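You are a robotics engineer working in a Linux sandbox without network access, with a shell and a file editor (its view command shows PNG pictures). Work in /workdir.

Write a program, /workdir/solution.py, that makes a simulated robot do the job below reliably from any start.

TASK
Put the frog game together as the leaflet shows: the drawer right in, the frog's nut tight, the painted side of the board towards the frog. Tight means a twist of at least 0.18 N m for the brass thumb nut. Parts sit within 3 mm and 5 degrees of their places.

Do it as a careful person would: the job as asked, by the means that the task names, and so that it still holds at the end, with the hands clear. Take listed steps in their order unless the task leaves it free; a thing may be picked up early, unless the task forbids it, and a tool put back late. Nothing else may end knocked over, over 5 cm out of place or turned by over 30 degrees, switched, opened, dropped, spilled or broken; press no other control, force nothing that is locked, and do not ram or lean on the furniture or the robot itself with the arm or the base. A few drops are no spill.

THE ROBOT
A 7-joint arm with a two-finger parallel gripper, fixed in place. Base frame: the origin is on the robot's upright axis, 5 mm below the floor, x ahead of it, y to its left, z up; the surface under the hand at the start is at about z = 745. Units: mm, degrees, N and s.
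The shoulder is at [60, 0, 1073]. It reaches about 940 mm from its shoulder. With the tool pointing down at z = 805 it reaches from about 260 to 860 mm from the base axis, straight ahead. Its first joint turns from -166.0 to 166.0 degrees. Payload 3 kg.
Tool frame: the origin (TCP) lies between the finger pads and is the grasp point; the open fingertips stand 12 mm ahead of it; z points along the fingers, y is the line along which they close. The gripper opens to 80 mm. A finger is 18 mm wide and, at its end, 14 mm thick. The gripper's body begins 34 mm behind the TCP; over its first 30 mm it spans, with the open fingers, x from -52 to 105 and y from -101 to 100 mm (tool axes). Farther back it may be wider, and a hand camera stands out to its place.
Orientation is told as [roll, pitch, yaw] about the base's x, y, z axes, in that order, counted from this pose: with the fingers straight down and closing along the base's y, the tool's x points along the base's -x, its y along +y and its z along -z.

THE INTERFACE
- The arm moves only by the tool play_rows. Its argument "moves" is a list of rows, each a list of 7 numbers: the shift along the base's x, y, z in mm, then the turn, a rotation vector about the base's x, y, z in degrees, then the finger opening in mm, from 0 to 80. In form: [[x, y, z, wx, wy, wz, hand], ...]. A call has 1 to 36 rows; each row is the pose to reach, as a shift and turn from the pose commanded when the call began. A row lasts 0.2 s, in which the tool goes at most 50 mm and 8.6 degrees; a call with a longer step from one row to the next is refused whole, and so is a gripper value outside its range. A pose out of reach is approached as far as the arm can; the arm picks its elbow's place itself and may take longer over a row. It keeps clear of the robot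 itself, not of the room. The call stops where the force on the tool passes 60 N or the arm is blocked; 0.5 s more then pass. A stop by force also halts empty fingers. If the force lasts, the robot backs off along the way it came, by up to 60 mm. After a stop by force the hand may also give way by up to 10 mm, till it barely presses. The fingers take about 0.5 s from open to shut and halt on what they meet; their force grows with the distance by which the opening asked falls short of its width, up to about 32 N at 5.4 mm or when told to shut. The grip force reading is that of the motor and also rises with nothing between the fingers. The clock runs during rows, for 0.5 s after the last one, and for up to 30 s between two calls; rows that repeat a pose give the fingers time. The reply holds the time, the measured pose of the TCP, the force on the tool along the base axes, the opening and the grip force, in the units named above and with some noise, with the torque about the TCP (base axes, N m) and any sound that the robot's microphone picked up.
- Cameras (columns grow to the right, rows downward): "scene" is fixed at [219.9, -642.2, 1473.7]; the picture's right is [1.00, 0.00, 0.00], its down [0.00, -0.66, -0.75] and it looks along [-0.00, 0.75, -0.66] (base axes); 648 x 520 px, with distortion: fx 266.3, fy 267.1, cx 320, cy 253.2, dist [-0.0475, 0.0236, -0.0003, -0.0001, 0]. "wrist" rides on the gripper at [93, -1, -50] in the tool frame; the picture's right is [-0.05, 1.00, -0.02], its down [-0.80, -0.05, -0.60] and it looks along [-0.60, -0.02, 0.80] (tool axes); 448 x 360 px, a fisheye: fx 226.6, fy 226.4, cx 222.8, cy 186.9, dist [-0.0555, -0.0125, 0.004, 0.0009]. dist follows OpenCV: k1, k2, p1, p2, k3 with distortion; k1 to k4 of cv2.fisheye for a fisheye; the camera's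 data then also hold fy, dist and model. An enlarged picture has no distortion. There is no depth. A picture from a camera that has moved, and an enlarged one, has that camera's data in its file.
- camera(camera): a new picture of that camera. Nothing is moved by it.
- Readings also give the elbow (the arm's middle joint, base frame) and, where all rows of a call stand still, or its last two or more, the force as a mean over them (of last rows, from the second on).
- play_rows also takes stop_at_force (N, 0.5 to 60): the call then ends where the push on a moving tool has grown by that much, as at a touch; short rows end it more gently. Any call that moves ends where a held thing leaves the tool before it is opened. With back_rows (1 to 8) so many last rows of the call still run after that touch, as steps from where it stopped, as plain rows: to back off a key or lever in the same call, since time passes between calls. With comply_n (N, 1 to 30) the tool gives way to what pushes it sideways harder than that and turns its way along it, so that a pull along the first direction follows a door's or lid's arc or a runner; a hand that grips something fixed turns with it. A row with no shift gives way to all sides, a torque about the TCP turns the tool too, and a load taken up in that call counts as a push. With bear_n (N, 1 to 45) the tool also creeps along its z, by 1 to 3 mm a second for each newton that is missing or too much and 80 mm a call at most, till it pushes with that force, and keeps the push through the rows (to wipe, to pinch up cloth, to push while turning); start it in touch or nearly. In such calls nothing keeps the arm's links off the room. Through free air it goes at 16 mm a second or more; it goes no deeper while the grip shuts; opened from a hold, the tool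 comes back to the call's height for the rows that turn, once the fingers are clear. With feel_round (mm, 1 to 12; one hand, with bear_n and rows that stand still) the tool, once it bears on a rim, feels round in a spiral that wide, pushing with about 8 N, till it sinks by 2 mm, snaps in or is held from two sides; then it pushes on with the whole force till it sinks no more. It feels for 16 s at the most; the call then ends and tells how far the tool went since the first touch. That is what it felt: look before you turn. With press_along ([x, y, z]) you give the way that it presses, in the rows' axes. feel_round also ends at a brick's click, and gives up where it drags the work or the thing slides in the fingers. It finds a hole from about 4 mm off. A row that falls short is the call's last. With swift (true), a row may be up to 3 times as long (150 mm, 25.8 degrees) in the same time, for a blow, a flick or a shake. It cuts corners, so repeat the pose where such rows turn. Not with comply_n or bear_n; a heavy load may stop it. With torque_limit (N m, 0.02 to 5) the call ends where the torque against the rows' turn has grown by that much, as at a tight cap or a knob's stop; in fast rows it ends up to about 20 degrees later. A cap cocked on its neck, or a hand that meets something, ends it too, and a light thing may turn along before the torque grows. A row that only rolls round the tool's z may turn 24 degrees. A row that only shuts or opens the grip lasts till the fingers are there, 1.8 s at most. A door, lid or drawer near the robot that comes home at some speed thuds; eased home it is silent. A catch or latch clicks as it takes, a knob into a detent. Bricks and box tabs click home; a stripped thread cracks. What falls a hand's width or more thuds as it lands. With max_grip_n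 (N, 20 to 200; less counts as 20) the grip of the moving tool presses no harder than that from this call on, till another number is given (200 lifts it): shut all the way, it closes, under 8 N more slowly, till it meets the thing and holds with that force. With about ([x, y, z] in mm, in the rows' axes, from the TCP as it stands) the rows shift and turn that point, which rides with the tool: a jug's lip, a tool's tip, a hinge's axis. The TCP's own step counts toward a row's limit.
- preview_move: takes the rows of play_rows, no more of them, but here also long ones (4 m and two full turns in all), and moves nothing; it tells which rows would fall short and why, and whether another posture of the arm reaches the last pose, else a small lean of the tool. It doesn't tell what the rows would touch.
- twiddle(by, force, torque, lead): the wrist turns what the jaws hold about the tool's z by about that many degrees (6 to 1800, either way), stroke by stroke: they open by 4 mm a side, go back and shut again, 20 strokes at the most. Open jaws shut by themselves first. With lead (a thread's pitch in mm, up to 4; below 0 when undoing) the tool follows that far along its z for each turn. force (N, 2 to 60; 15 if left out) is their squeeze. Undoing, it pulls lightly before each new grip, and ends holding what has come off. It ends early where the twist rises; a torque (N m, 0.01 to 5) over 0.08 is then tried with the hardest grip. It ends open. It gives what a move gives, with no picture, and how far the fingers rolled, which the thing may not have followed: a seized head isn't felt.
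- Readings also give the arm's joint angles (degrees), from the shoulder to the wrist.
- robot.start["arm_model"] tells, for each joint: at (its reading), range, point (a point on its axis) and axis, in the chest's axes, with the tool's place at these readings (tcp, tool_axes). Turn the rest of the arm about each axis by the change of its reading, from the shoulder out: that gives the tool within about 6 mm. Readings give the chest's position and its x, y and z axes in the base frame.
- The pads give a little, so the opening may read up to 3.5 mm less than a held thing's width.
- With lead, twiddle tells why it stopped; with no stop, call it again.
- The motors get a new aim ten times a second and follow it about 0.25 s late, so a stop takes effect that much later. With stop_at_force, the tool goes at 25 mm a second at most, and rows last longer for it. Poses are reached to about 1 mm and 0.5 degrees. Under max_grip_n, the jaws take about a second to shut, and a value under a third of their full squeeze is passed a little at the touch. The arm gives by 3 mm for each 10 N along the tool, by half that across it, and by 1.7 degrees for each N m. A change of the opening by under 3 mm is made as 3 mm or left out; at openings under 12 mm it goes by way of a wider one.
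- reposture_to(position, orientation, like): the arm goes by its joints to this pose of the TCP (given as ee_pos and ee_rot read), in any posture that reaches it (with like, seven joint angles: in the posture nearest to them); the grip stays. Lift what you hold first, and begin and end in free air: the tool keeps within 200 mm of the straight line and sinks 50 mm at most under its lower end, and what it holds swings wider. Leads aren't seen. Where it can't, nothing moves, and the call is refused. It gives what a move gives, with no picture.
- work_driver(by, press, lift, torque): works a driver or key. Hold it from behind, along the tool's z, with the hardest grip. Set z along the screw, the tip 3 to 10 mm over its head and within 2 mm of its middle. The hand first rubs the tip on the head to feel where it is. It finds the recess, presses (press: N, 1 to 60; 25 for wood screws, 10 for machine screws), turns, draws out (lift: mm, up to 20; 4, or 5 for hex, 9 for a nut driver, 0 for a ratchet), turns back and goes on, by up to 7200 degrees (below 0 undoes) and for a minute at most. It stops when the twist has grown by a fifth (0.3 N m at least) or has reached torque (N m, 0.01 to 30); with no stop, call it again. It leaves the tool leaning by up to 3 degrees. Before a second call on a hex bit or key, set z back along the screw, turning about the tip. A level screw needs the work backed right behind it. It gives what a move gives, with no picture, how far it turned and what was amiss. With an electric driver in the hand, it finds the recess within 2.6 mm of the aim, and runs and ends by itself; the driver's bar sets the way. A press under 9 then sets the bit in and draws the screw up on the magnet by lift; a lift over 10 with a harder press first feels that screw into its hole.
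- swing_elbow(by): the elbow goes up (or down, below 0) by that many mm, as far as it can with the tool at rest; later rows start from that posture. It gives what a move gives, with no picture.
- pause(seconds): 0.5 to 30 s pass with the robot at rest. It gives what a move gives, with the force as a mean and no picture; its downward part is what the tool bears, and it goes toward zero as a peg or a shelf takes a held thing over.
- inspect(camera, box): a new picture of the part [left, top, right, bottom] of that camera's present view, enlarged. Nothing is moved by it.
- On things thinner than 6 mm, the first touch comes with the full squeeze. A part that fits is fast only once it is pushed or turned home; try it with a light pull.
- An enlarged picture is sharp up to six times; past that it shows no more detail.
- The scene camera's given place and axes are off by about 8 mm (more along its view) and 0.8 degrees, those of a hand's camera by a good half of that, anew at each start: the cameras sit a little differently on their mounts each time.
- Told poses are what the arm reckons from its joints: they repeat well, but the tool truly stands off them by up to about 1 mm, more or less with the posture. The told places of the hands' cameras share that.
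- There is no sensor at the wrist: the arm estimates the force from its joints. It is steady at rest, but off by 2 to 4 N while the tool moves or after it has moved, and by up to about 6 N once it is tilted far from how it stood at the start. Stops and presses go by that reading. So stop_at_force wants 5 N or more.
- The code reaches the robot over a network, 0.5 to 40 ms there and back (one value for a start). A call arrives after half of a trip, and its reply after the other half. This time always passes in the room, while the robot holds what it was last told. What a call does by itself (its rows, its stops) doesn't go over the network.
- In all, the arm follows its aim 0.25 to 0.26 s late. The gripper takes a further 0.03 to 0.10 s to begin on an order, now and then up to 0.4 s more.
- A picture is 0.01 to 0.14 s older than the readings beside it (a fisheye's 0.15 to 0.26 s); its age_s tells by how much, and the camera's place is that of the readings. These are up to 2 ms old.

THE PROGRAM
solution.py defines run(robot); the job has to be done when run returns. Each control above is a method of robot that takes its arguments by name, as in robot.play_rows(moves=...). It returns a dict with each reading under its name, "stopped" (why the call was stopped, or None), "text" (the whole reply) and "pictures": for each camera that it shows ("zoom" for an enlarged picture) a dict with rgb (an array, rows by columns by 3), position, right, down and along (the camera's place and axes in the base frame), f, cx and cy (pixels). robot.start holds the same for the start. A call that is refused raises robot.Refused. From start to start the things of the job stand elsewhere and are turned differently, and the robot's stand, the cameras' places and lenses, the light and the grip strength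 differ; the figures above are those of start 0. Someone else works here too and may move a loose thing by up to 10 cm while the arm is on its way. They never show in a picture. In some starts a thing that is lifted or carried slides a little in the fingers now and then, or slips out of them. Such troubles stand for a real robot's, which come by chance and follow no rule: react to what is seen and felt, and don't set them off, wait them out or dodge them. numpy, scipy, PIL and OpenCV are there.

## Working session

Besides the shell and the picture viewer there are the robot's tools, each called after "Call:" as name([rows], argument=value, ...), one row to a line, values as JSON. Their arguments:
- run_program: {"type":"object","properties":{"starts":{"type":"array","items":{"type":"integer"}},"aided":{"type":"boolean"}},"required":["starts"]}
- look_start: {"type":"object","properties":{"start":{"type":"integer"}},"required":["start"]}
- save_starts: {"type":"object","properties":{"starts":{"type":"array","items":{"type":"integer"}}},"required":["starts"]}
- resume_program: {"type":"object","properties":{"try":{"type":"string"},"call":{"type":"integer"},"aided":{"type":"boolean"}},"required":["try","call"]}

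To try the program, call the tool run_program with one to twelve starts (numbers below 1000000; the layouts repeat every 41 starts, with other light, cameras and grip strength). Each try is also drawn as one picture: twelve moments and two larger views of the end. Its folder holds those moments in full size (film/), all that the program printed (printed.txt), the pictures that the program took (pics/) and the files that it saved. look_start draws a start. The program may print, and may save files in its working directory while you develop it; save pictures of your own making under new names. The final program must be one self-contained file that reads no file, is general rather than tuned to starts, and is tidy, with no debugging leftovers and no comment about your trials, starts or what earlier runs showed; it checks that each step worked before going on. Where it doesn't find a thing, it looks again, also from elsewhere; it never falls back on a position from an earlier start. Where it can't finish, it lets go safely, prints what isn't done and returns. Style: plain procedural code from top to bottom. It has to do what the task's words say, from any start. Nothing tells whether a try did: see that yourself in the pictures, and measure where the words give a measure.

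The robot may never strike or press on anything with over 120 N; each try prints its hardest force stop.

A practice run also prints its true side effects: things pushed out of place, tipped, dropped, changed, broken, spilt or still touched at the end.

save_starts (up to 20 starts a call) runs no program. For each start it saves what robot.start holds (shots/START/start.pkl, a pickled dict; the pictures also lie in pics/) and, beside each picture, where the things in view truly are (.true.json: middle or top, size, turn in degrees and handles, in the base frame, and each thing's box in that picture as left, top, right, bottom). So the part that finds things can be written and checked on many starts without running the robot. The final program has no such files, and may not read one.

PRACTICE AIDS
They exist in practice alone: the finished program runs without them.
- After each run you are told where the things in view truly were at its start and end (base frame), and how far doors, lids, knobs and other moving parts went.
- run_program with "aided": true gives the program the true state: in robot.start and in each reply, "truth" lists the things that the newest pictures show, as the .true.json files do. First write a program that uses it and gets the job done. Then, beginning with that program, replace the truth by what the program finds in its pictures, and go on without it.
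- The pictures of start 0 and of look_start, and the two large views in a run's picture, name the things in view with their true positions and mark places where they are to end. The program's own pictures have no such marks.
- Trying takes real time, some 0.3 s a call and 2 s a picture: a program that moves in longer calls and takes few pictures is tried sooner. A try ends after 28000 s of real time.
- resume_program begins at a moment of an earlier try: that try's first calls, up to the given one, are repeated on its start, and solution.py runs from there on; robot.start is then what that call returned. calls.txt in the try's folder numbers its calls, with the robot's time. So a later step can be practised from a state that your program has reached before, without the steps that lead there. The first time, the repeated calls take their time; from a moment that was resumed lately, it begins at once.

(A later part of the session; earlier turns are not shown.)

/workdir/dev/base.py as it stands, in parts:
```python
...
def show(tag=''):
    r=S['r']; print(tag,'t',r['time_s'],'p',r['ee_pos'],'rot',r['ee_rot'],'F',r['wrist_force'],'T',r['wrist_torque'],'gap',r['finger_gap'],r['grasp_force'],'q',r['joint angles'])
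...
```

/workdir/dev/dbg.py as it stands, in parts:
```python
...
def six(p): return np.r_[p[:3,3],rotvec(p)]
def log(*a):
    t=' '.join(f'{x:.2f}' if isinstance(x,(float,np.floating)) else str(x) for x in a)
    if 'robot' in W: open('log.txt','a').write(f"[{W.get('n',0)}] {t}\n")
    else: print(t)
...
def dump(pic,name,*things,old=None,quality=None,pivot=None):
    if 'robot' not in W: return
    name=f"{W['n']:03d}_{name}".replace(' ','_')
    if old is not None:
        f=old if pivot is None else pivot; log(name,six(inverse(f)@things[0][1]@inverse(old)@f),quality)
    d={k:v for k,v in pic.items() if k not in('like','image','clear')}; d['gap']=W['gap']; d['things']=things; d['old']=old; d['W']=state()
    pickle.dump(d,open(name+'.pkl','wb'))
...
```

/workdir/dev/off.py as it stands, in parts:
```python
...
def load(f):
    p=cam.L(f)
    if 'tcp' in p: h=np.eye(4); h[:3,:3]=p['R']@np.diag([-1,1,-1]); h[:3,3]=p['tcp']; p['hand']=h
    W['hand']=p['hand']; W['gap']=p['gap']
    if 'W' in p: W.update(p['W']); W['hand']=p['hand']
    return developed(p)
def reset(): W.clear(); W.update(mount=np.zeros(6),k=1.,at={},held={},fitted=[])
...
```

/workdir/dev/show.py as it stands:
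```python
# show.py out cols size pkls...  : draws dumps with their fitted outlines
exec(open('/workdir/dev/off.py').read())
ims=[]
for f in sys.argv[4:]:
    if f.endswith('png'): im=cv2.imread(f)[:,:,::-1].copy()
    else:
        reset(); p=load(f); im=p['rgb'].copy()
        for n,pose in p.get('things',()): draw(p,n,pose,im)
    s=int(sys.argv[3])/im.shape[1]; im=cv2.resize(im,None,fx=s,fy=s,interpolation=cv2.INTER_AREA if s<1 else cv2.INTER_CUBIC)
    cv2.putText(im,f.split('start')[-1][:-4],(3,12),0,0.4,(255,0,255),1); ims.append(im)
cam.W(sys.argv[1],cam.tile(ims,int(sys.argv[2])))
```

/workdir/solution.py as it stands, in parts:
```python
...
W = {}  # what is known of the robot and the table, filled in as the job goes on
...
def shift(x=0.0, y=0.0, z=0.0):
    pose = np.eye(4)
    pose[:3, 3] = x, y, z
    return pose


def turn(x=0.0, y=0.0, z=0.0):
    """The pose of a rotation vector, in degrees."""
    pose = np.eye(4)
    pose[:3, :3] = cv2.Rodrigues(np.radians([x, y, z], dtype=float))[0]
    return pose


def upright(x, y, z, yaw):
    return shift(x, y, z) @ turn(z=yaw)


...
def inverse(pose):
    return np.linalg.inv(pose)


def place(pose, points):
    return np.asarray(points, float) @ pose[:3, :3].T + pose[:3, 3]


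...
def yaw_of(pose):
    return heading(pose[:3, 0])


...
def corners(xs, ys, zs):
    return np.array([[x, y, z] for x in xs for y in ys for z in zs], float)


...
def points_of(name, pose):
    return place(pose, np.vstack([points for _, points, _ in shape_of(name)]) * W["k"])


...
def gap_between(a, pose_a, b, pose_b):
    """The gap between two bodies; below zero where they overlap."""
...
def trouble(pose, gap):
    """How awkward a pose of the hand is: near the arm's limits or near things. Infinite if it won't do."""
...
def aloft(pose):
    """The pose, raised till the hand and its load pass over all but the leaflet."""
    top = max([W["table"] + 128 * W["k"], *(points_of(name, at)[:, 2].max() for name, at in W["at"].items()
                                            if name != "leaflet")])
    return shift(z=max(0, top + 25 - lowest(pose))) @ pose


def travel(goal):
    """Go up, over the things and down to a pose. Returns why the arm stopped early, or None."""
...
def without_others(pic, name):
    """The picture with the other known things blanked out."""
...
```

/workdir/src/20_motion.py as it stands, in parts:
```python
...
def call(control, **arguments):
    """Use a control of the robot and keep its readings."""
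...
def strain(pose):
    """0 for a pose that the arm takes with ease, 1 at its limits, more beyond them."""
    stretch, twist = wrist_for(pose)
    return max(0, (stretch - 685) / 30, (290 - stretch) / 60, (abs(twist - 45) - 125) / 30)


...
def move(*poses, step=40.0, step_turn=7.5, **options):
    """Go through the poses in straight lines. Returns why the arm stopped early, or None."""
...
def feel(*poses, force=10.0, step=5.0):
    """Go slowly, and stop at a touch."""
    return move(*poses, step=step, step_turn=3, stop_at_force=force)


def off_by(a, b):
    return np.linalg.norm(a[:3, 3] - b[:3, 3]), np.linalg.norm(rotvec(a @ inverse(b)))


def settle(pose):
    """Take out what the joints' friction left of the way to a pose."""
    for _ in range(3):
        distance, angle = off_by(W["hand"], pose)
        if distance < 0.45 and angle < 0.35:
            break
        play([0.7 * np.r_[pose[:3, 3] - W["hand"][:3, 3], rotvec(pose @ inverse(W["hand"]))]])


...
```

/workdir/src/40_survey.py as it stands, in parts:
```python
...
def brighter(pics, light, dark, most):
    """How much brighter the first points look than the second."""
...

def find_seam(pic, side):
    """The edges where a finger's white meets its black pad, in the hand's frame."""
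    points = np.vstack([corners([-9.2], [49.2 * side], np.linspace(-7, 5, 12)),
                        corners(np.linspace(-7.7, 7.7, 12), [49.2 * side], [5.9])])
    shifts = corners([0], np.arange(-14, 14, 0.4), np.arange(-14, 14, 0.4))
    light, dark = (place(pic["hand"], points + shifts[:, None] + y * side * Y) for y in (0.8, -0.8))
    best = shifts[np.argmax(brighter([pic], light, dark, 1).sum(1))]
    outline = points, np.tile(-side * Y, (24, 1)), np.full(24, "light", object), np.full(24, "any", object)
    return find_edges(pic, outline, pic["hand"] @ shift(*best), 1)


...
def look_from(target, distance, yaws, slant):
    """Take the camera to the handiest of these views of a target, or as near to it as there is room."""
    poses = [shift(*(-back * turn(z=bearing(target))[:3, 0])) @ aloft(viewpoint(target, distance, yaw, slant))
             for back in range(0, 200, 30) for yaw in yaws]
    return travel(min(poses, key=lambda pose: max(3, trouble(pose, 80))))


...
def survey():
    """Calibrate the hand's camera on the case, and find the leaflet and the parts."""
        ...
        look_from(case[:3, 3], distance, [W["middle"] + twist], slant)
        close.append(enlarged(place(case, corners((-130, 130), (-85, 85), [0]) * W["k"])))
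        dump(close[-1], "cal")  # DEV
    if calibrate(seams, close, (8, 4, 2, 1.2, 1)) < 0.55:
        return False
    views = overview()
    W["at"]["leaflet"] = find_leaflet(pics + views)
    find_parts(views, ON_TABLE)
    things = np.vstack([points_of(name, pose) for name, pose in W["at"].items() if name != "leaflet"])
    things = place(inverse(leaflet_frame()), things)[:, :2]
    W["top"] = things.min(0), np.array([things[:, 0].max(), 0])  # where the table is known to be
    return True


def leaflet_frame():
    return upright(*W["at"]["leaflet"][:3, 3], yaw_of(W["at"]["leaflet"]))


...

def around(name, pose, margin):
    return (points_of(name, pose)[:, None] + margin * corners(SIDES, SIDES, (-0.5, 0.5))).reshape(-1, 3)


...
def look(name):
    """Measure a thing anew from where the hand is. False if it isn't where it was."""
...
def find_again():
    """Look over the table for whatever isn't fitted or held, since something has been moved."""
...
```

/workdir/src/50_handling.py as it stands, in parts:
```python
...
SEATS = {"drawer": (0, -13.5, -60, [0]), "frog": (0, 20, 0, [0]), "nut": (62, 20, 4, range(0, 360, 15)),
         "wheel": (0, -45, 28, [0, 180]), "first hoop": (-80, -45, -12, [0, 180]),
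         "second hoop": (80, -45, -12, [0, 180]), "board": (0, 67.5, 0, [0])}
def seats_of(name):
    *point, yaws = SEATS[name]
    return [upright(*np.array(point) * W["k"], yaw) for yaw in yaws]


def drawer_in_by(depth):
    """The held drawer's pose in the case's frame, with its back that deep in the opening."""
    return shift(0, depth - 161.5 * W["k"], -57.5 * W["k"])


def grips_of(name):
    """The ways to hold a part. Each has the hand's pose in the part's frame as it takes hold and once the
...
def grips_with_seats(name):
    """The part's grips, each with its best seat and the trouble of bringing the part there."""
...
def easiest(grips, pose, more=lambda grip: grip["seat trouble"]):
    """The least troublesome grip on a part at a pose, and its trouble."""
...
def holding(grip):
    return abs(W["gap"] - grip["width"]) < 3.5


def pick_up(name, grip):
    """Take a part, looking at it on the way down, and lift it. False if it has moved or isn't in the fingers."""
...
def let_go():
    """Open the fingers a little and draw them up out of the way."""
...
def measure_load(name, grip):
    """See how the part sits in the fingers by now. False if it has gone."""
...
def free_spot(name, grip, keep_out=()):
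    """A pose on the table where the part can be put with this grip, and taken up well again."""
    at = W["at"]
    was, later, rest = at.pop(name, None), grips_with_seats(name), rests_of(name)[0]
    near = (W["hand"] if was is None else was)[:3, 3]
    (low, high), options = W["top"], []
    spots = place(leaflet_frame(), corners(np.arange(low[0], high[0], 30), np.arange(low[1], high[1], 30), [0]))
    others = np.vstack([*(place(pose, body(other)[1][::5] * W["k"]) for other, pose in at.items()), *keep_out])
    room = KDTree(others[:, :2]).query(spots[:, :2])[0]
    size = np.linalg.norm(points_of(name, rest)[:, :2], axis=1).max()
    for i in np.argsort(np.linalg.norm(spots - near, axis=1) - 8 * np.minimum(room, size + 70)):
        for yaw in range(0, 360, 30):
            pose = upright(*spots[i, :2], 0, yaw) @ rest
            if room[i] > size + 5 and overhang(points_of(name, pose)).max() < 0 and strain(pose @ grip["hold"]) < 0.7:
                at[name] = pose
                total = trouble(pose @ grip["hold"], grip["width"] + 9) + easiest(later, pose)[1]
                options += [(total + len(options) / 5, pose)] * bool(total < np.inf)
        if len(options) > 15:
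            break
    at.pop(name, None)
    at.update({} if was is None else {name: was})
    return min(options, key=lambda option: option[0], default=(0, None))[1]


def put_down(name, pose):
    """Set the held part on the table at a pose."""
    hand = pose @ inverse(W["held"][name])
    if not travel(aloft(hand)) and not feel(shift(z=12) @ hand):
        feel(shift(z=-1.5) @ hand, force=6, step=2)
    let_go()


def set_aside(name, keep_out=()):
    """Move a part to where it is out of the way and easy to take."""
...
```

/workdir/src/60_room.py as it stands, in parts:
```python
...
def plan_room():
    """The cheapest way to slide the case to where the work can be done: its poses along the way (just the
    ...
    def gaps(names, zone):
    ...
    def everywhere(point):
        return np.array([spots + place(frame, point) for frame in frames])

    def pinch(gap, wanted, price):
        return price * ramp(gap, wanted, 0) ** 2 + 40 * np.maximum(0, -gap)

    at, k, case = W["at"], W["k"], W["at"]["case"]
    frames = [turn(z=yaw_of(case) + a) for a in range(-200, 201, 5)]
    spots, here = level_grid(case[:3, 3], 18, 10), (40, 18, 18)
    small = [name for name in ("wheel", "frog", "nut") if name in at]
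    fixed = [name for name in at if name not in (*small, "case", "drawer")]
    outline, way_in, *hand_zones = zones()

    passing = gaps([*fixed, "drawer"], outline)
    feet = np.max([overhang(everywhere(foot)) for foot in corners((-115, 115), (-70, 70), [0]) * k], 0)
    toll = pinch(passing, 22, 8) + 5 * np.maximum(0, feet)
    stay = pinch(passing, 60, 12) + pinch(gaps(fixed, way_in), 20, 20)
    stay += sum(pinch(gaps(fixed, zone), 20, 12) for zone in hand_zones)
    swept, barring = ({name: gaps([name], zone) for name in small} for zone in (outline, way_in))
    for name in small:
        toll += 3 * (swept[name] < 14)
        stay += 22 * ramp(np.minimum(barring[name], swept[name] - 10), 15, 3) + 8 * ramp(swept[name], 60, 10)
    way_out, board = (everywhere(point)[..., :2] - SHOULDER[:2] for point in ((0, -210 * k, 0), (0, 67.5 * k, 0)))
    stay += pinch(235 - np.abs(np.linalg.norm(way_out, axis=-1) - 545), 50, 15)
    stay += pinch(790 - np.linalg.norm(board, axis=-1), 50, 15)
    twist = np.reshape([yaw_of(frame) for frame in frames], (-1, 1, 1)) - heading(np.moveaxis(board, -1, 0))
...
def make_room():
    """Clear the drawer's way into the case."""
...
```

View /tmp/a.png

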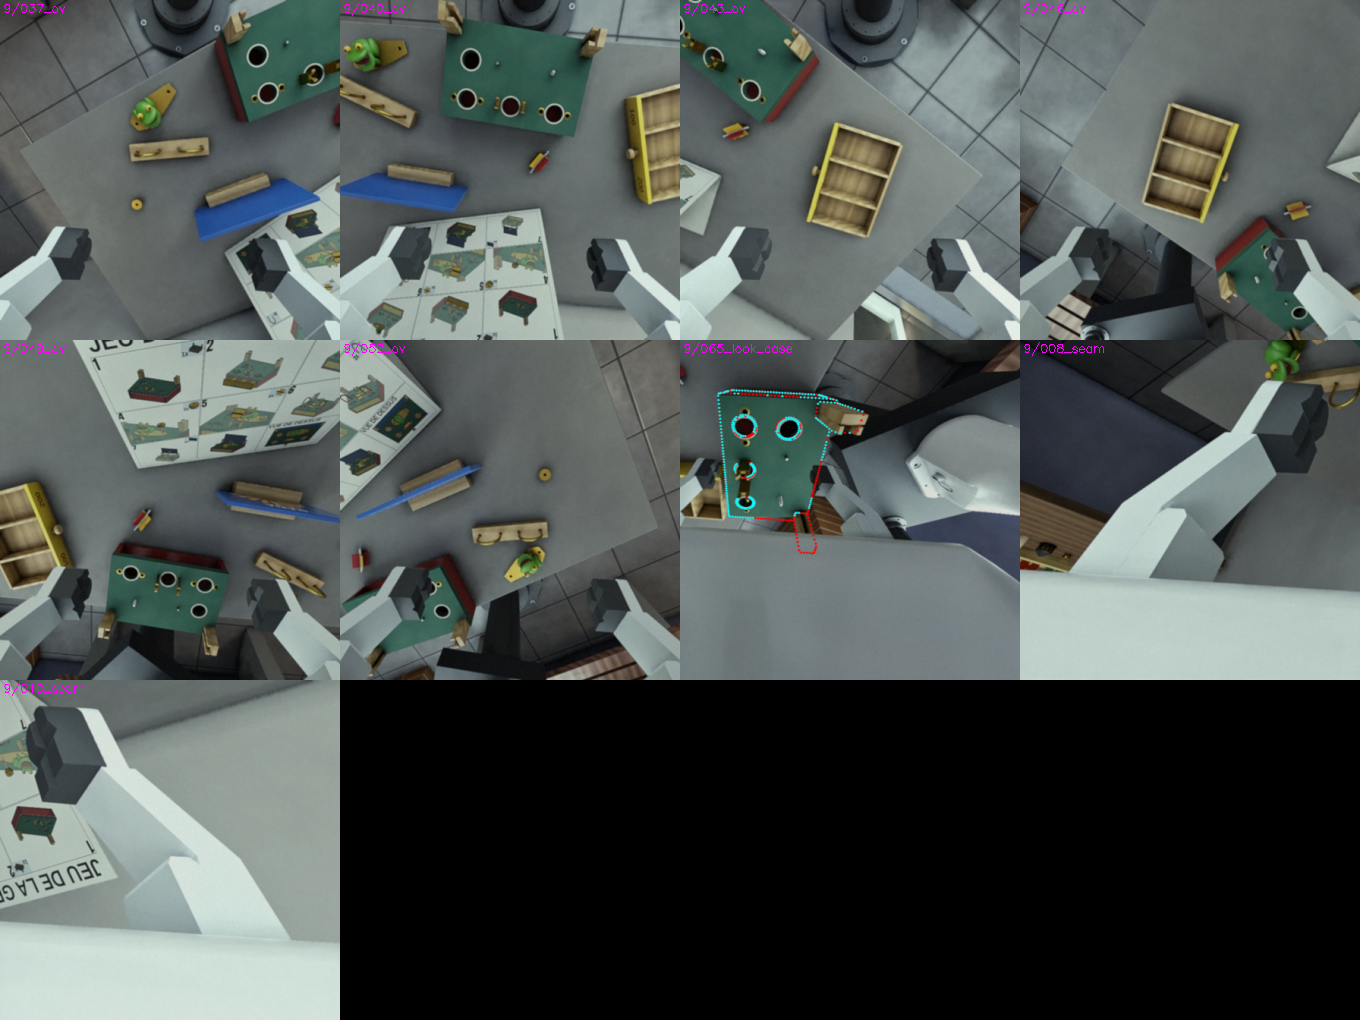

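```bash
cd /workdir && python3 - <<'E'
s=open('src/40_survey.py').read()
a=s.index('    things = np.vstack([points_of(name, pose) for name, pose in W["at"].items() if name != "leaflet"])'); b=s.index('def around(')
s=s[:a]+'''    W["top"] = find_table_top(views)
    return True


def overhang(points):
    """How far points lie outside the known part of the table."""
    frame, low, high = W["top"]
    points = place(inverse(frame), points)[..., :2]
    return np.maximum(low - points, points - high).max(-1)


'''+s[b:]
s=s.replace('''def find_seam(''','''def find_table_top(pics):
    """A frame on the table's near edge, and in it the bounds of the part that surely is table."""
    pics, leaflet = [without_others(pic, "table") for pic in pics], W["at"]["leaflet"]
    things = np.vstack([points_of(name, pose) for name, pose in W["at"].items() if name != "leaflet"])
    frames = [upright(*W["at"]["case"][:2, 3], W["table"], yaw_of(leaflet) + a) for a in np.arange(-25, 25.1, 0.5)]
    frames = [frame @ shift(y=place(inverse(frame), things)[:, 1].min()) for frame in frames]
    grid = corners(np.arange(-450, 451, 10), np.arange(-200, 20, 2), [0]).reshape(91, -1, 3)
    scores = [sum(np.abs(cv2.blur(brighter([pic], place(frame, grid + 3 * Y), place(frame, grid - 3 * Y), 0.08), (1, 7)))
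                  for pic in pics).sum(0) for frame in frames]
    i, row = np.unravel_index(np.argmax(scores), np.shape(scores))
    W["edge scores"] = np.array(scores)  # DEV
    frame = frames[i] @ shift(y=grid[0, row, 1])
    things = place(inverse(frame), [*things, leaflet[:3, 3]])[:, :2]
    return frame, np.array([things[:, 0].min() - 10, 0]), things.max(0) + 10


def find_seam(''')
open('src/40_survey.py','w').write(s)
s=open('src/50_handling.py').read()
s=s.replace('(low, high), options = W["top"], []','(frame, low, high), options = W["top"], []').replace("place(leaflet_frame(), corners","place(frame, corners").replace("overhang(points_of(name, pose)).max() < 0","overhang(points_of(name, pose)).max() < -20")
open('src/50_handling.py','w').write(s)
s=open('src/60_room.py').read()
s=s.replace('''    feet = np.max([overhang(everywhere(foot)) for foot in corners((-115, 115), (-70, 70), [0]) * k], 0)
    toll = pinch(passing, 22, 8) + 5 * np.maximum(0, feet)
    stay = pinch(passing, 60, 12) + pinch(gaps(fixed, way_in), 20, 20)
''','''    inland = -np.max([overhang(everywhere(corner)) for corner in corners((-125, 125), (-80, 80), [0]) * k], 0)
    toll = pinch(passing, 22, 8) + pinch(inland, 15, 3)
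    stay = pinch(passing, 60, 12) + pinch(inland - 5, 20, 15) + pinch(gaps(fixed, way_in), 20, 20)
''')
open('src/60_room.py','w').write(s)
E
cat > src/70_job.py <<'E'
# ---------------------------------------------------------------- the steps of the leaflet

# How high over its seat a part first meets the case, and how low it comes once it has found its way in.
ENTRIES = {"frog": (16, 4), "nut": (12, 8.5), "wheel": (18, 3.5), "hoop": (12, 5), "board": (50, 6)}
PROBES = [(0, 0), (0, 0), (1.2, 0), (-1.2, 0), (0, 1), (0, -1), (2.5, 0), (-2.5, 0)]  # offsets tried in turn


def off_seat(name, pose):
    """How far a pose lies from the part's seat, in mm and degrees."""
    return min((off_by(pose, W["at"]["case"] @ seat) for seat in seats_of(name)), key=lambda off: off[1])


def hand_for(name, pose_in_case):
    return W["at"]["case"] @ pose_in_case @ inverse(W["held"][name])


def bring_over(name, grip, pose_in_case):
    """Carry the held part to high over a pose in the case, and measure both."""
    for _ in range(3):
        if travel(aloft(hand_for(name, pose_in_case))) or not measure_load(name, grip):
            return False
        if look("case"):
            return not travel(aloft(hand_for(name, pose_in_case)))
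        find_again()
    return False


def lower_in(name, grip):
    """Lower the held part into its seat. True if it is felt to stop down there."""
    mouth, low = np.array(ENTRIES[name.split()[-1]]) * W["k"]
    above = shift(z=mouth + 5) @ grip["seat"]
    if not bring_over(name, grip, above):
        return False
    for probe in PROBES:
        if W["hand"][2, 3] < hand_for(name, above)[2, 3]:
            move(shift(z=hand_for(name, above)[2, 3] + 3 - W["hand"][2, 3]) @ W["hand"], step=5)
        elif feel(shift(z=3) @ hand_for(name, above)):
            move(shift(z=12) @ W["hand"], step=5)
        if not measure_load(name, grip):
            return False
        if not look("case"):
            if not bring_over(name, grip, above):
                return False
            continue
        offset = shift(*place(turn(z=yaw_of(W["hand"])), [*probe, 0]))
        settle(offset @ hand_for(name, above))
        touched = feel(shift(z=-8) @ offset @ hand_for(name, grip["seat"]), force=8, step=2.5)
        height = (W["hand"] - hand_for(name, grip["seat"]))[2, 3]
        log("lowered", name, probe, six(inverse(W["at"]["case"] @ grip["seat"]) @ W["hand"] @ W["held"][name]))  # DEV
        if touched and holding(grip) and height < low:
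            return True
    return False


def screw_down(grip):
    """Turn the nut down its stud in quarter turns, which keep the hand off the frog, till it is tight."""
    seated = W["at"]["case"] @ grip["seat"] @ grip["hold"]
    start = upright(*W["hand"][:3, 3], yaw_of(seated))
    W["held"].clear()
    W["at"]["nut"] = W["at"]["case"] @ grip["seat"]
    for stroke in range(36):
        start[2, 3] = max(start[2, 3] - 0.25, seated[2, 3])
        if stroke:
            W["opening"] = grip["width"] + 12
            move(start, step_turn=8)
        torque = 0.28 if stroke < 30 else 0.21  # smooth pads slip before the higher one
        reply = call("twiddle", by=90, force=20, torque=torque, lead=1.0)
        if "torque" in (reply["stopped"] or "") and stroke > 12:
            log("tight", stroke)  # DEV
            return True
    return False


def start_drawer(grip):
    """Put the held drawer's back into the opening. True if it went in."""
    before = drawer_in_by(-10)
    if not bring_over("drawer", grip, before) or feel(hand_for("drawer", before)):
        return False
    for side, up in PROBES:
        if not measure_load("drawer", grip) or not look("case"):
            return False
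        offset = shift(side, 0, 1.5 * up)
        settle(hand_for("drawer", offset @ before))
        feel(hand_for("drawer", offset @ grip["seat"]), force=7, step=4)
        log("drawer", side, up, six(inverse(W["at"]["case"] @ grip["seat"]) @ W["hand"] @ W["held"]["drawer"]))  # DEV
        if off_by(W["hand"], hand_for("drawer", grip["seat"]))[0] < 25:
            return True
        move(hand_for("drawer", before), step=8)
    return False


def push_drawer():
    """Push the drawer home by its knob, with the fingers shut."""
    def pusher(y, stance):
        return W["at"]["case"] @ shift(0, y, 2 - 38 * W["k"]) @ stance

    out, home = place(inverse(W["at"]["case"]), W["at"]["drawer"][:3, 3])[1] - 81.5 * W["k"] - 22, -95 * W["k"] - 10
    stances = [turn(x=lean) @ turn(z=yaw) for lean in (20, 14, 26) for yaw in (90, -90)]
    stance = min(stances, key=lambda s: max(4, trouble(pusher(out, s), 0) + strain(pusher(home, s))
                                            + 12 / max(0.01, gap_between(0, pusher(home, s), "case", W["at"]["case"]))))
    W["opening"] = 0
    if travel(aloft(pusher(out, stance))) or not look("case") or feel(pusher(out, stance)):
        return
    feel(pusher(home + 5, stance), force=25, step=4)
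    log("pushed", six(inverse(W["at"]["case"]) @ W["hand"]), home, W["force"])  # DEV
    W["at"]["drawer"] = W["at"]["case"] @ seats_of("drawer")[0]
    move(pusher(home - 15, stance), step=8)


def sits_right(name):
    """Look whether a part is in its seat."""
    at = W["at"]
    was, W["opening"] = inverse(at["case"]) @ at[name], 80
    shown = "knob" if name == "drawer" else name
    target = points_of(shown, at[name]).mean(0)
    slant, distance = {"drawer": (8, 230), "board": (40, 330)}.get(name, (25, 230))
    look_from(target, distance, yaw_of(at["case"]) + np.array([90, 60, 120, 30, 150]), slant)
    if not look("case"):
        return False
    at[shown] = at["case"] @ was
    seen = look(shown)
    at[name] = at.pop(shown)
    distance, angle = off_seat(name, at[name])
    log("sits", name, seen, distance, angle)  # DEV
    return seen and distance < 2.5 and (angle < 4 or name == "nut")


def put_in(name):
    """One go at fitting a part. False if something went amiss on the way."""
    if name not in W["at"] or (name == "drawer" and not make_room()):
        return False
    for _ in range(2):
        pose = W["at"][name]
        grip, cost = easiest(grips_with_seats(name), pose)
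        log("plan", name, cost, grip and (six(grip["take"]), yaw_of(grip["seat"])))  # DEV
        if cost < 60 or name.split()[-1] in ("hoop", "board"):
            break
        if not set_aside(name):
            return False
    if grip is None or not pick_up(name, grip):
        return False
    pose = shift(z=-30) @ W["hand"] @ W["held"][name]
    if not (start_drawer(grip) if name == "drawer" else lower_in(name, grip)):
        if holding(grip):
            put_down(name, pose)
        return False
    tight = name != "nut" or screw_down(grip)
    let_go()
    if name == "drawer":
        push_drawer()
    return sits_right(name) and tight


def run(robot):
    W.update(robot=robot, opening=80, k=1.0, table=745.0, mount=np.zeros(6), at={}, held={}, fitted=[])
    call("pause", seconds=0.5)
    if not survey():
        print("Nothing is done: the case wasn't found.")
        return
    log(W["mount"], W["k"], W["table"], *W["scores"].values())  # DEV
    work()


def work():
    for name in SEATS:
        for _ in range(4 * (name not in W["fitted"])):
            dump(W["wide"], "step_" + name)  # DEV
            if put_in(name):
                W["fitted"].append(name)
                break
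            log("AMISS", name)  # DEV
            W["held"].clear()
            let_go()
            find_again()
        if name not in W["fitted"]:
            print("Not done:", *(part + "," for part in SEATS if part not in W["fitted"]))
            return
E
python3 - <<'E'
s=open('/workdir/src/20_motion.py').read()
s=s.replace('''    """Take out what the joints' friction left of the way to a pose."""
''','''    """Go to a pose close by, and take out what the joints' friction leaves of the way."""
    move(pose, step=5, step_turn=3)
''')
open('/workdir/src/20_motion.py','w').write(s)
E
cat > dev/build.sh <<'E'
#!/bin/bash
# build.sh [final | resume RUN/NNN_step.pkl]
cd /workdir
if [ "$1" = final ]; then cat src/*.py | grep -v '# DEV$' > solution.py
else cat src/*.py dev/dbg.py > solution.py
 if [ "$1" = resume ]; then python3 - "$2" >> solution.py <<'P'
import pickle,sys,base64,zlib
d=pickle.load(open(sys.argv[1],'rb'))['W']; d.pop('edge scores',0); d.pop('truth',0)
print(f"""
def run(robot):
    import base64,zlib
    W.update(pickle.loads(zlib.decompress(base64.b64decode({base64.b64encode(zlib.compress(pickle.dumps(d)))!r})))); W['robot']=robot; call('pause',seconds=.5); work()
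""")
P
 fi
fi
E
chmod +x dev/build.sh; dev/build.sh
cat > /tmp/l.py <<'E'
exec(open('/workdir/dev/off.py').read())
ims=[]
for s in (9,13):
    reset(); P=[load(f) for f in sorted(glob.glob(f'runs/018_start{s}/*_ov.pkl'))]; load(f'runs/018_start{s}/052_surveyed.pkl'); t=time.time()
    W['top']=f,lo,hi=find_table_top(P); print(yaw_of(f),yaw_of(W['at']['leaflet']),lo,hi,W['mount'],time.time()-t); S=W['edge scores']; print(S.max(0)[::3].round())
    t=time.time(); p,b=plan_room(); print(len(p),b,six(inverse(p[0])@p[-1]),time.time()-t)
    for n in SEATS: t=time.time(); g,c=easiest(grips_with_seats(n),W['at'][n]); print(n,round(c,1),round(time.time()-t,1),end='; ')
    t=time.time(); g=easiest(grips_of('wheel'),W['at']['wheel'],lambda g:0)[0]; print(six(free_spot('wheel',g)),time.time()-t)
E
python3 /tmp/l.py
```

```text
-52.39504723146715 -39.89504723146715 [-473.93    0.  ] [465.05 441.16] [-0.12  2.46 -6.99 -0.17  0.28  0.22] 0.8498802185058594
[ 6.  5.  5.  6.  5.  5.  6.  6.  6.  6.  6.  6.  6.  7.  7.  7.  8.  8.  8.  7.  7.  8.  7.  8.  7.  6.  7.  8.  8.  8.  8.  9. 14. 11.  7.  8.  6.]
room 65.67 15.61 4045.62
30 ['wheel'] [-70.96 -73.25   0.     0.     0.   145.  ] 1.671856164932251
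drawer 3.1 0.1; frog 1.5 0.1; nut 2.1 0.2; wheel 34.2 0.1; first hoop 4.7 0.1; second hoop 4.7 0.1; board 2.0 0.1; [539.67 419.05 752.77   0.     0.   180.  ] 0.39130401611328125
-46.60495764467902 -46.10495764467902 [-494.83    0.  ] [448.93 459.41] [ 1.7   2.64  8.85  0.04  0.14 -0.45] 0.8557918071746826
[ 6.  8.  8.  8.  8.  8.  7.  7.  8.  8.  8.  8. 10. 10. 10. 10. 10.  9.  9.  8.  8.  9. 10.  9. 10. 12. 16. 22. 26. 19. 13. 10.  9.  7.  7.  7.  7.]
room 33.63 0.48 8293.62
15 [] [-25.07  37.03   0.     0.     0.   -70.  ] 1.4484672546386719
drawer 13.0 0.1; frog 1.2 0.1; nut 2.2 0.2; wheel 32.3 0.1; first hoop 4.7 0.1; second hoop 5.0 0.1; board 2.2 0.1; [402.6  279.12 762.27   0.     0.    30.  ] 0.8408734798431396
```

Call:
run_program(starts=[13,0])

```text
start 13: the program ran to its end; ended at 516 s after 238 calls; force stops 0; side effects: none; picture: runs/019_start13/film.png
truly, at the start (base frame, mm): frog game case middle [473.0, 491.0, 811.0], turned 29.0 degrees; scoring drawer middle [171.0, 703.0, 771.0], turned -43.0 degrees; green frog middle [522.0, 218.0, 779.0], turned 56.0 degrees; paddle wheel middle [439.0, 251.0, 762.0], turned -47.0 degrees; painted back board middle [766.0, 317.0, 818.0], turned 118.0 degrees; brass hoop middle [607.0, 337.0, 788.0], turned 118.0 degrees; brass hoop middle [652.0, 252.0, 788.0], turned 118.0 degrees; brass thumb nut middle [575.0, 81.0, 755.0], turned -6.0 degrees
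truly, at the end (base frame, mm): frog game case middle [433.0, 513.0, 811.0], turned -40.0 degrees; scoring drawer middle [172.0, 703.0, 771.0], turned -43.0 degrees; green frog middle [522.0, 218.0, 779.0], turned 56.0 degrees; paddle wheel middle [439.0, 251.0, 762.0], turned -47.0 degrees; painted back board middle [766.0, 317.0, 818.0], turned 118.0 degrees; brass hoop middle [607.0, 337.0, 788.0], turned 118.0 degrees; brass hoop middle [652.0, 252.0, 788.0], turned 118.0 degrees; brass thumb nut middle [575.0, 81.0, 755.0], turned -6.0 degrees; grooved block middle [766.0, 317.0, 762.0], turned -62.0 degrees; drilled block middle [630.0, 294.0, 757.0], turned -62.0 degrees
Not done: drawer, frog, nut, wheel, first hoop, second hoop, board,

start 0: the program ran to its end; ended at 546 s after 251 calls; force stops 0; side effects: none; picture: runs/019_start0/film.png
truly, at the start (base frame, mm): frog game case middle [574.0, 318.0, 808.0], turned -62.0 degrees; scoring drawer middle [323.0, 625.0, 769.0], turned 159.0 degrees; green frog middle [604.0, -6.0, 776.0], turned 107.0 degrees; paddle wheel middle [471.0, 194.0, 759.0], turned -27.0 degrees; painted back board middle [835.0, 96.0, 815.0], turned 99.0 degrees; brass hoop middle [665.0, 83.0, 786.0], turned 137.0 degrees; brass hoop middle [736.0, 18.0, 786.0], turned 137.0 degrees; brass thumb nut middle [641.0, -191.0, 752.0], turned 133.0 degrees; drilled block middle [700.0, 50.0, 754.0], turned -43.0 degrees; grooved block middle [835.0, 96.0, 759.0], turned -81.0 degrees
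truly, at the end (base frame, mm): frog game case middle [574.0, 318.0, 808.0], turned -62.0 degrees; scoring drawer middle [323.0, 624.0, 769.0], turned 158.0 degrees; green frog middle [604.0, -6.0, 776.0], turned 107.0 degrees; painted back board middle [835.0, 96.0, 815.0], turned 99.0 degrees; brass hoop middle [665.0, 83.0, 786.0], turned 137.0 degrees; brass hoop middle [736.0, 18.0, 786.0], turned 137.0 degrees; brass thumb nut middle [641.0, -191.0, 752.0], turned 133.0 degrees; drilled block middle [700.0, 50.0, 754.0], turned -43.0 degrees; grooved block middle [835.0, 96.0, 759.0], turned -81.0 degrees
Not done: drawer, frog, nut, wheel, first hoop, second hoop, board,
```

```bash
cd /workdir; cat runs/019_start13/log.txt | grep -v look_case | sed 's/stopped in row/row/; s/the force on the tool changed by as much as was asked.*\[\] /TOUCH /; s/  */ /g' | cut -c1-170
```

```text
[52] [ 1.76 2.46 8.93 0.06 0.13 -0.42] 1.06 747.98 0.27 0.19 0.76 0.69 0.83 [np.float64(0.66), np.float64(0.62)] 0.67 0.87
[52] room 33.60 0.45 8296.13
[52] slide 15 0.00
[58] in holes 40.81
[59] slid None 40.81 [0.9 0.8 3.1] [-0.1 -0.54 0.69]
[65] room 3.40 3.40 3.40
[65] plan drawer 2.31 (array([ 39.69, -15. , 29.4 , 0. , 0. , 90. ]), np.float64(0.0))
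[68] 068_look_drawer [-0.29 0.18 -0.59 -0.03 -0.01 0.04] 0.93
[71] 071_look_drawer [-0.11 0.15 -0.01 -0. -0. -0. ] 0.85
[76] grip drawer 6.40 6.35 [ 0.18 0.19 0.04 -0. -0.16 0.01]
[80] 080_held_drawer [ 0.99 0.05 -0.57 -0.22 0.3 -0.63] 0.74
[103] 103_held_drawer [-0.68 0.02 -0.89 0.21 1.35 0.57] 0.52
[128] 128_held_drawer [-0.27 0.05 1.11 -0.12 -0.63 -0.16] 0.75
[151] play_rows row 8: TOUCH [190.6 663.7 777.2] [-2.8 -1.9 -3.3] gap 6.40 j 18.60 44.90
[154] AMISS drawer
[175] room 74090.72 74090.72 74090.72
[175] plan drawer inf None
[175] aside drawer None
[175] AMISS drawer
[196] room 71476.57 71476.57 71476.57
[196] plan drawer inf None
[196] aside drawer None
[196] AMISS drawer
[217] room 88244.97 88244.97 88244.97
[217] plan drawer inf None
[217] aside drawer None
[217] AMISS drawer
```

```bash
cd /workdir; R=runs/019_start13; grep look_case $R/log.txt | sed 's/  */ /g'; python3 dev/show.py /tmp/a.png 4 340 $R/080_held*.pkl $R/082_look*.pkl $R/088_ov.pkl runs/012_start1/d_fz.png;  python3 - <<'E'
exec(open('/workdir/dev/off.py').read())
reset(); load('runs/019_start13/175_step_drawer.pkl')
for n,p in W['at'].items(): log(n,p[:3,3],yaw_of(p))
E
cat runs/019_start0/log.txt | sed 's/stopped in row/row/; s/the force on the tool changed by as much as was asked.*\[\] /TOUCH /; s/  */ /g' | cut -c1-170 | head -16
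```

```text
[55] 055_look_case [-0.22 -0.17 -0.28 0. 0. -0.03] 0.94
[65] 065_look_case [-1.3 -0.05 -0.08 0.01 -0.01 0.14] 0.93
[82] 082_look_case [-2.97 1.41 0.01 0. 0. 1.42] 0.02
[105] 105_look_case [ 7.49 2.89 -0.02 0. -0. 4.19] 0.06
[130] 130_look_case [ 1.11 -6.15 -0.01 -0. -0. 11.34] 0.01
case [985.13 950.82 821.01] 164.00
leaflet [678.12 554.55 747.98] -46.10
board [766.53 316.6  754.19] 117.64
groove [766.84 316.64 747.84] 117.69
drawer [172.16 702.12 747.81] -42.98
frog [507.82 205.68 748.09] 55.61
drilled [629.38 293.69 748.  ] 117.67
first hoop [651.76 251.35 753.83] 117.53
second hoop [607.52 336.08 754.01] 117.53
wheel [439.25 250.46 761.75] -47.06
nut [574.9   79.88 747.99] 11.37
[52] [-2.5 -0.56 -0.49 -0.26 0.08 0.31] 1.07 744.79 0.56 0.24 0.78 0.76 0.82 [np.float64(0.85), np.float64(0.84)] 0.78 0.62
[52] room 25.61 25.61 25.61
[52] aside wheel [262.2 432.77 758.68 0. 0. 0. ]
[56] 056_look_wheel [-0.32 0.47 -0.13 -0. -0. -0.15] 1.00
[59] 059_look_wheel [ 0.21 -0.3 -0.19 0. -0. -0.01] 1.00
[64] grip wheel 65.20 66.20 [ 0.31 -0.31 -0.08 0.27 0.1 0.06]
[67] 067_held_wheel [ 0.26 0.06 0.09 0.06 0.03 -0.36] 1.00
[70] play_rows row 7: TOUCH [261.6 430.8 766.7] [1.2 0.4 1.1] gap 65.20 j 49.10 96.00
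[73] room 0.68 0.68 0.68
[73] plan drawer 2.72 (array([ 40.04, -15. , 29.78, 0. , 0. , 90. ]), np.float64(0.0))
[77] 077_look_drawer [ 0.46 0.19 -0.65 -0.03 -0. 0. ] 0.95
[80] 080_look_drawer [-0.06 0.55 0.01 -0. 0. 0. ] 0.89
[87] grip drawer 6.40 6.41 [-0.46 -0.15 -0.56 0.01 0.13 0.42]
[92] 092_held_drawer [ 1.13 -0.07 -0.54 -0.27 0.19 -0.52] 0.76
[94] 094_look_case [-0.14 -8.5 -0. -0. -0. 4.67] 0.02
[115] 115_held_drawer [-1.18 0.08 0.86 0.22 0.24 0.69] 0.69
```

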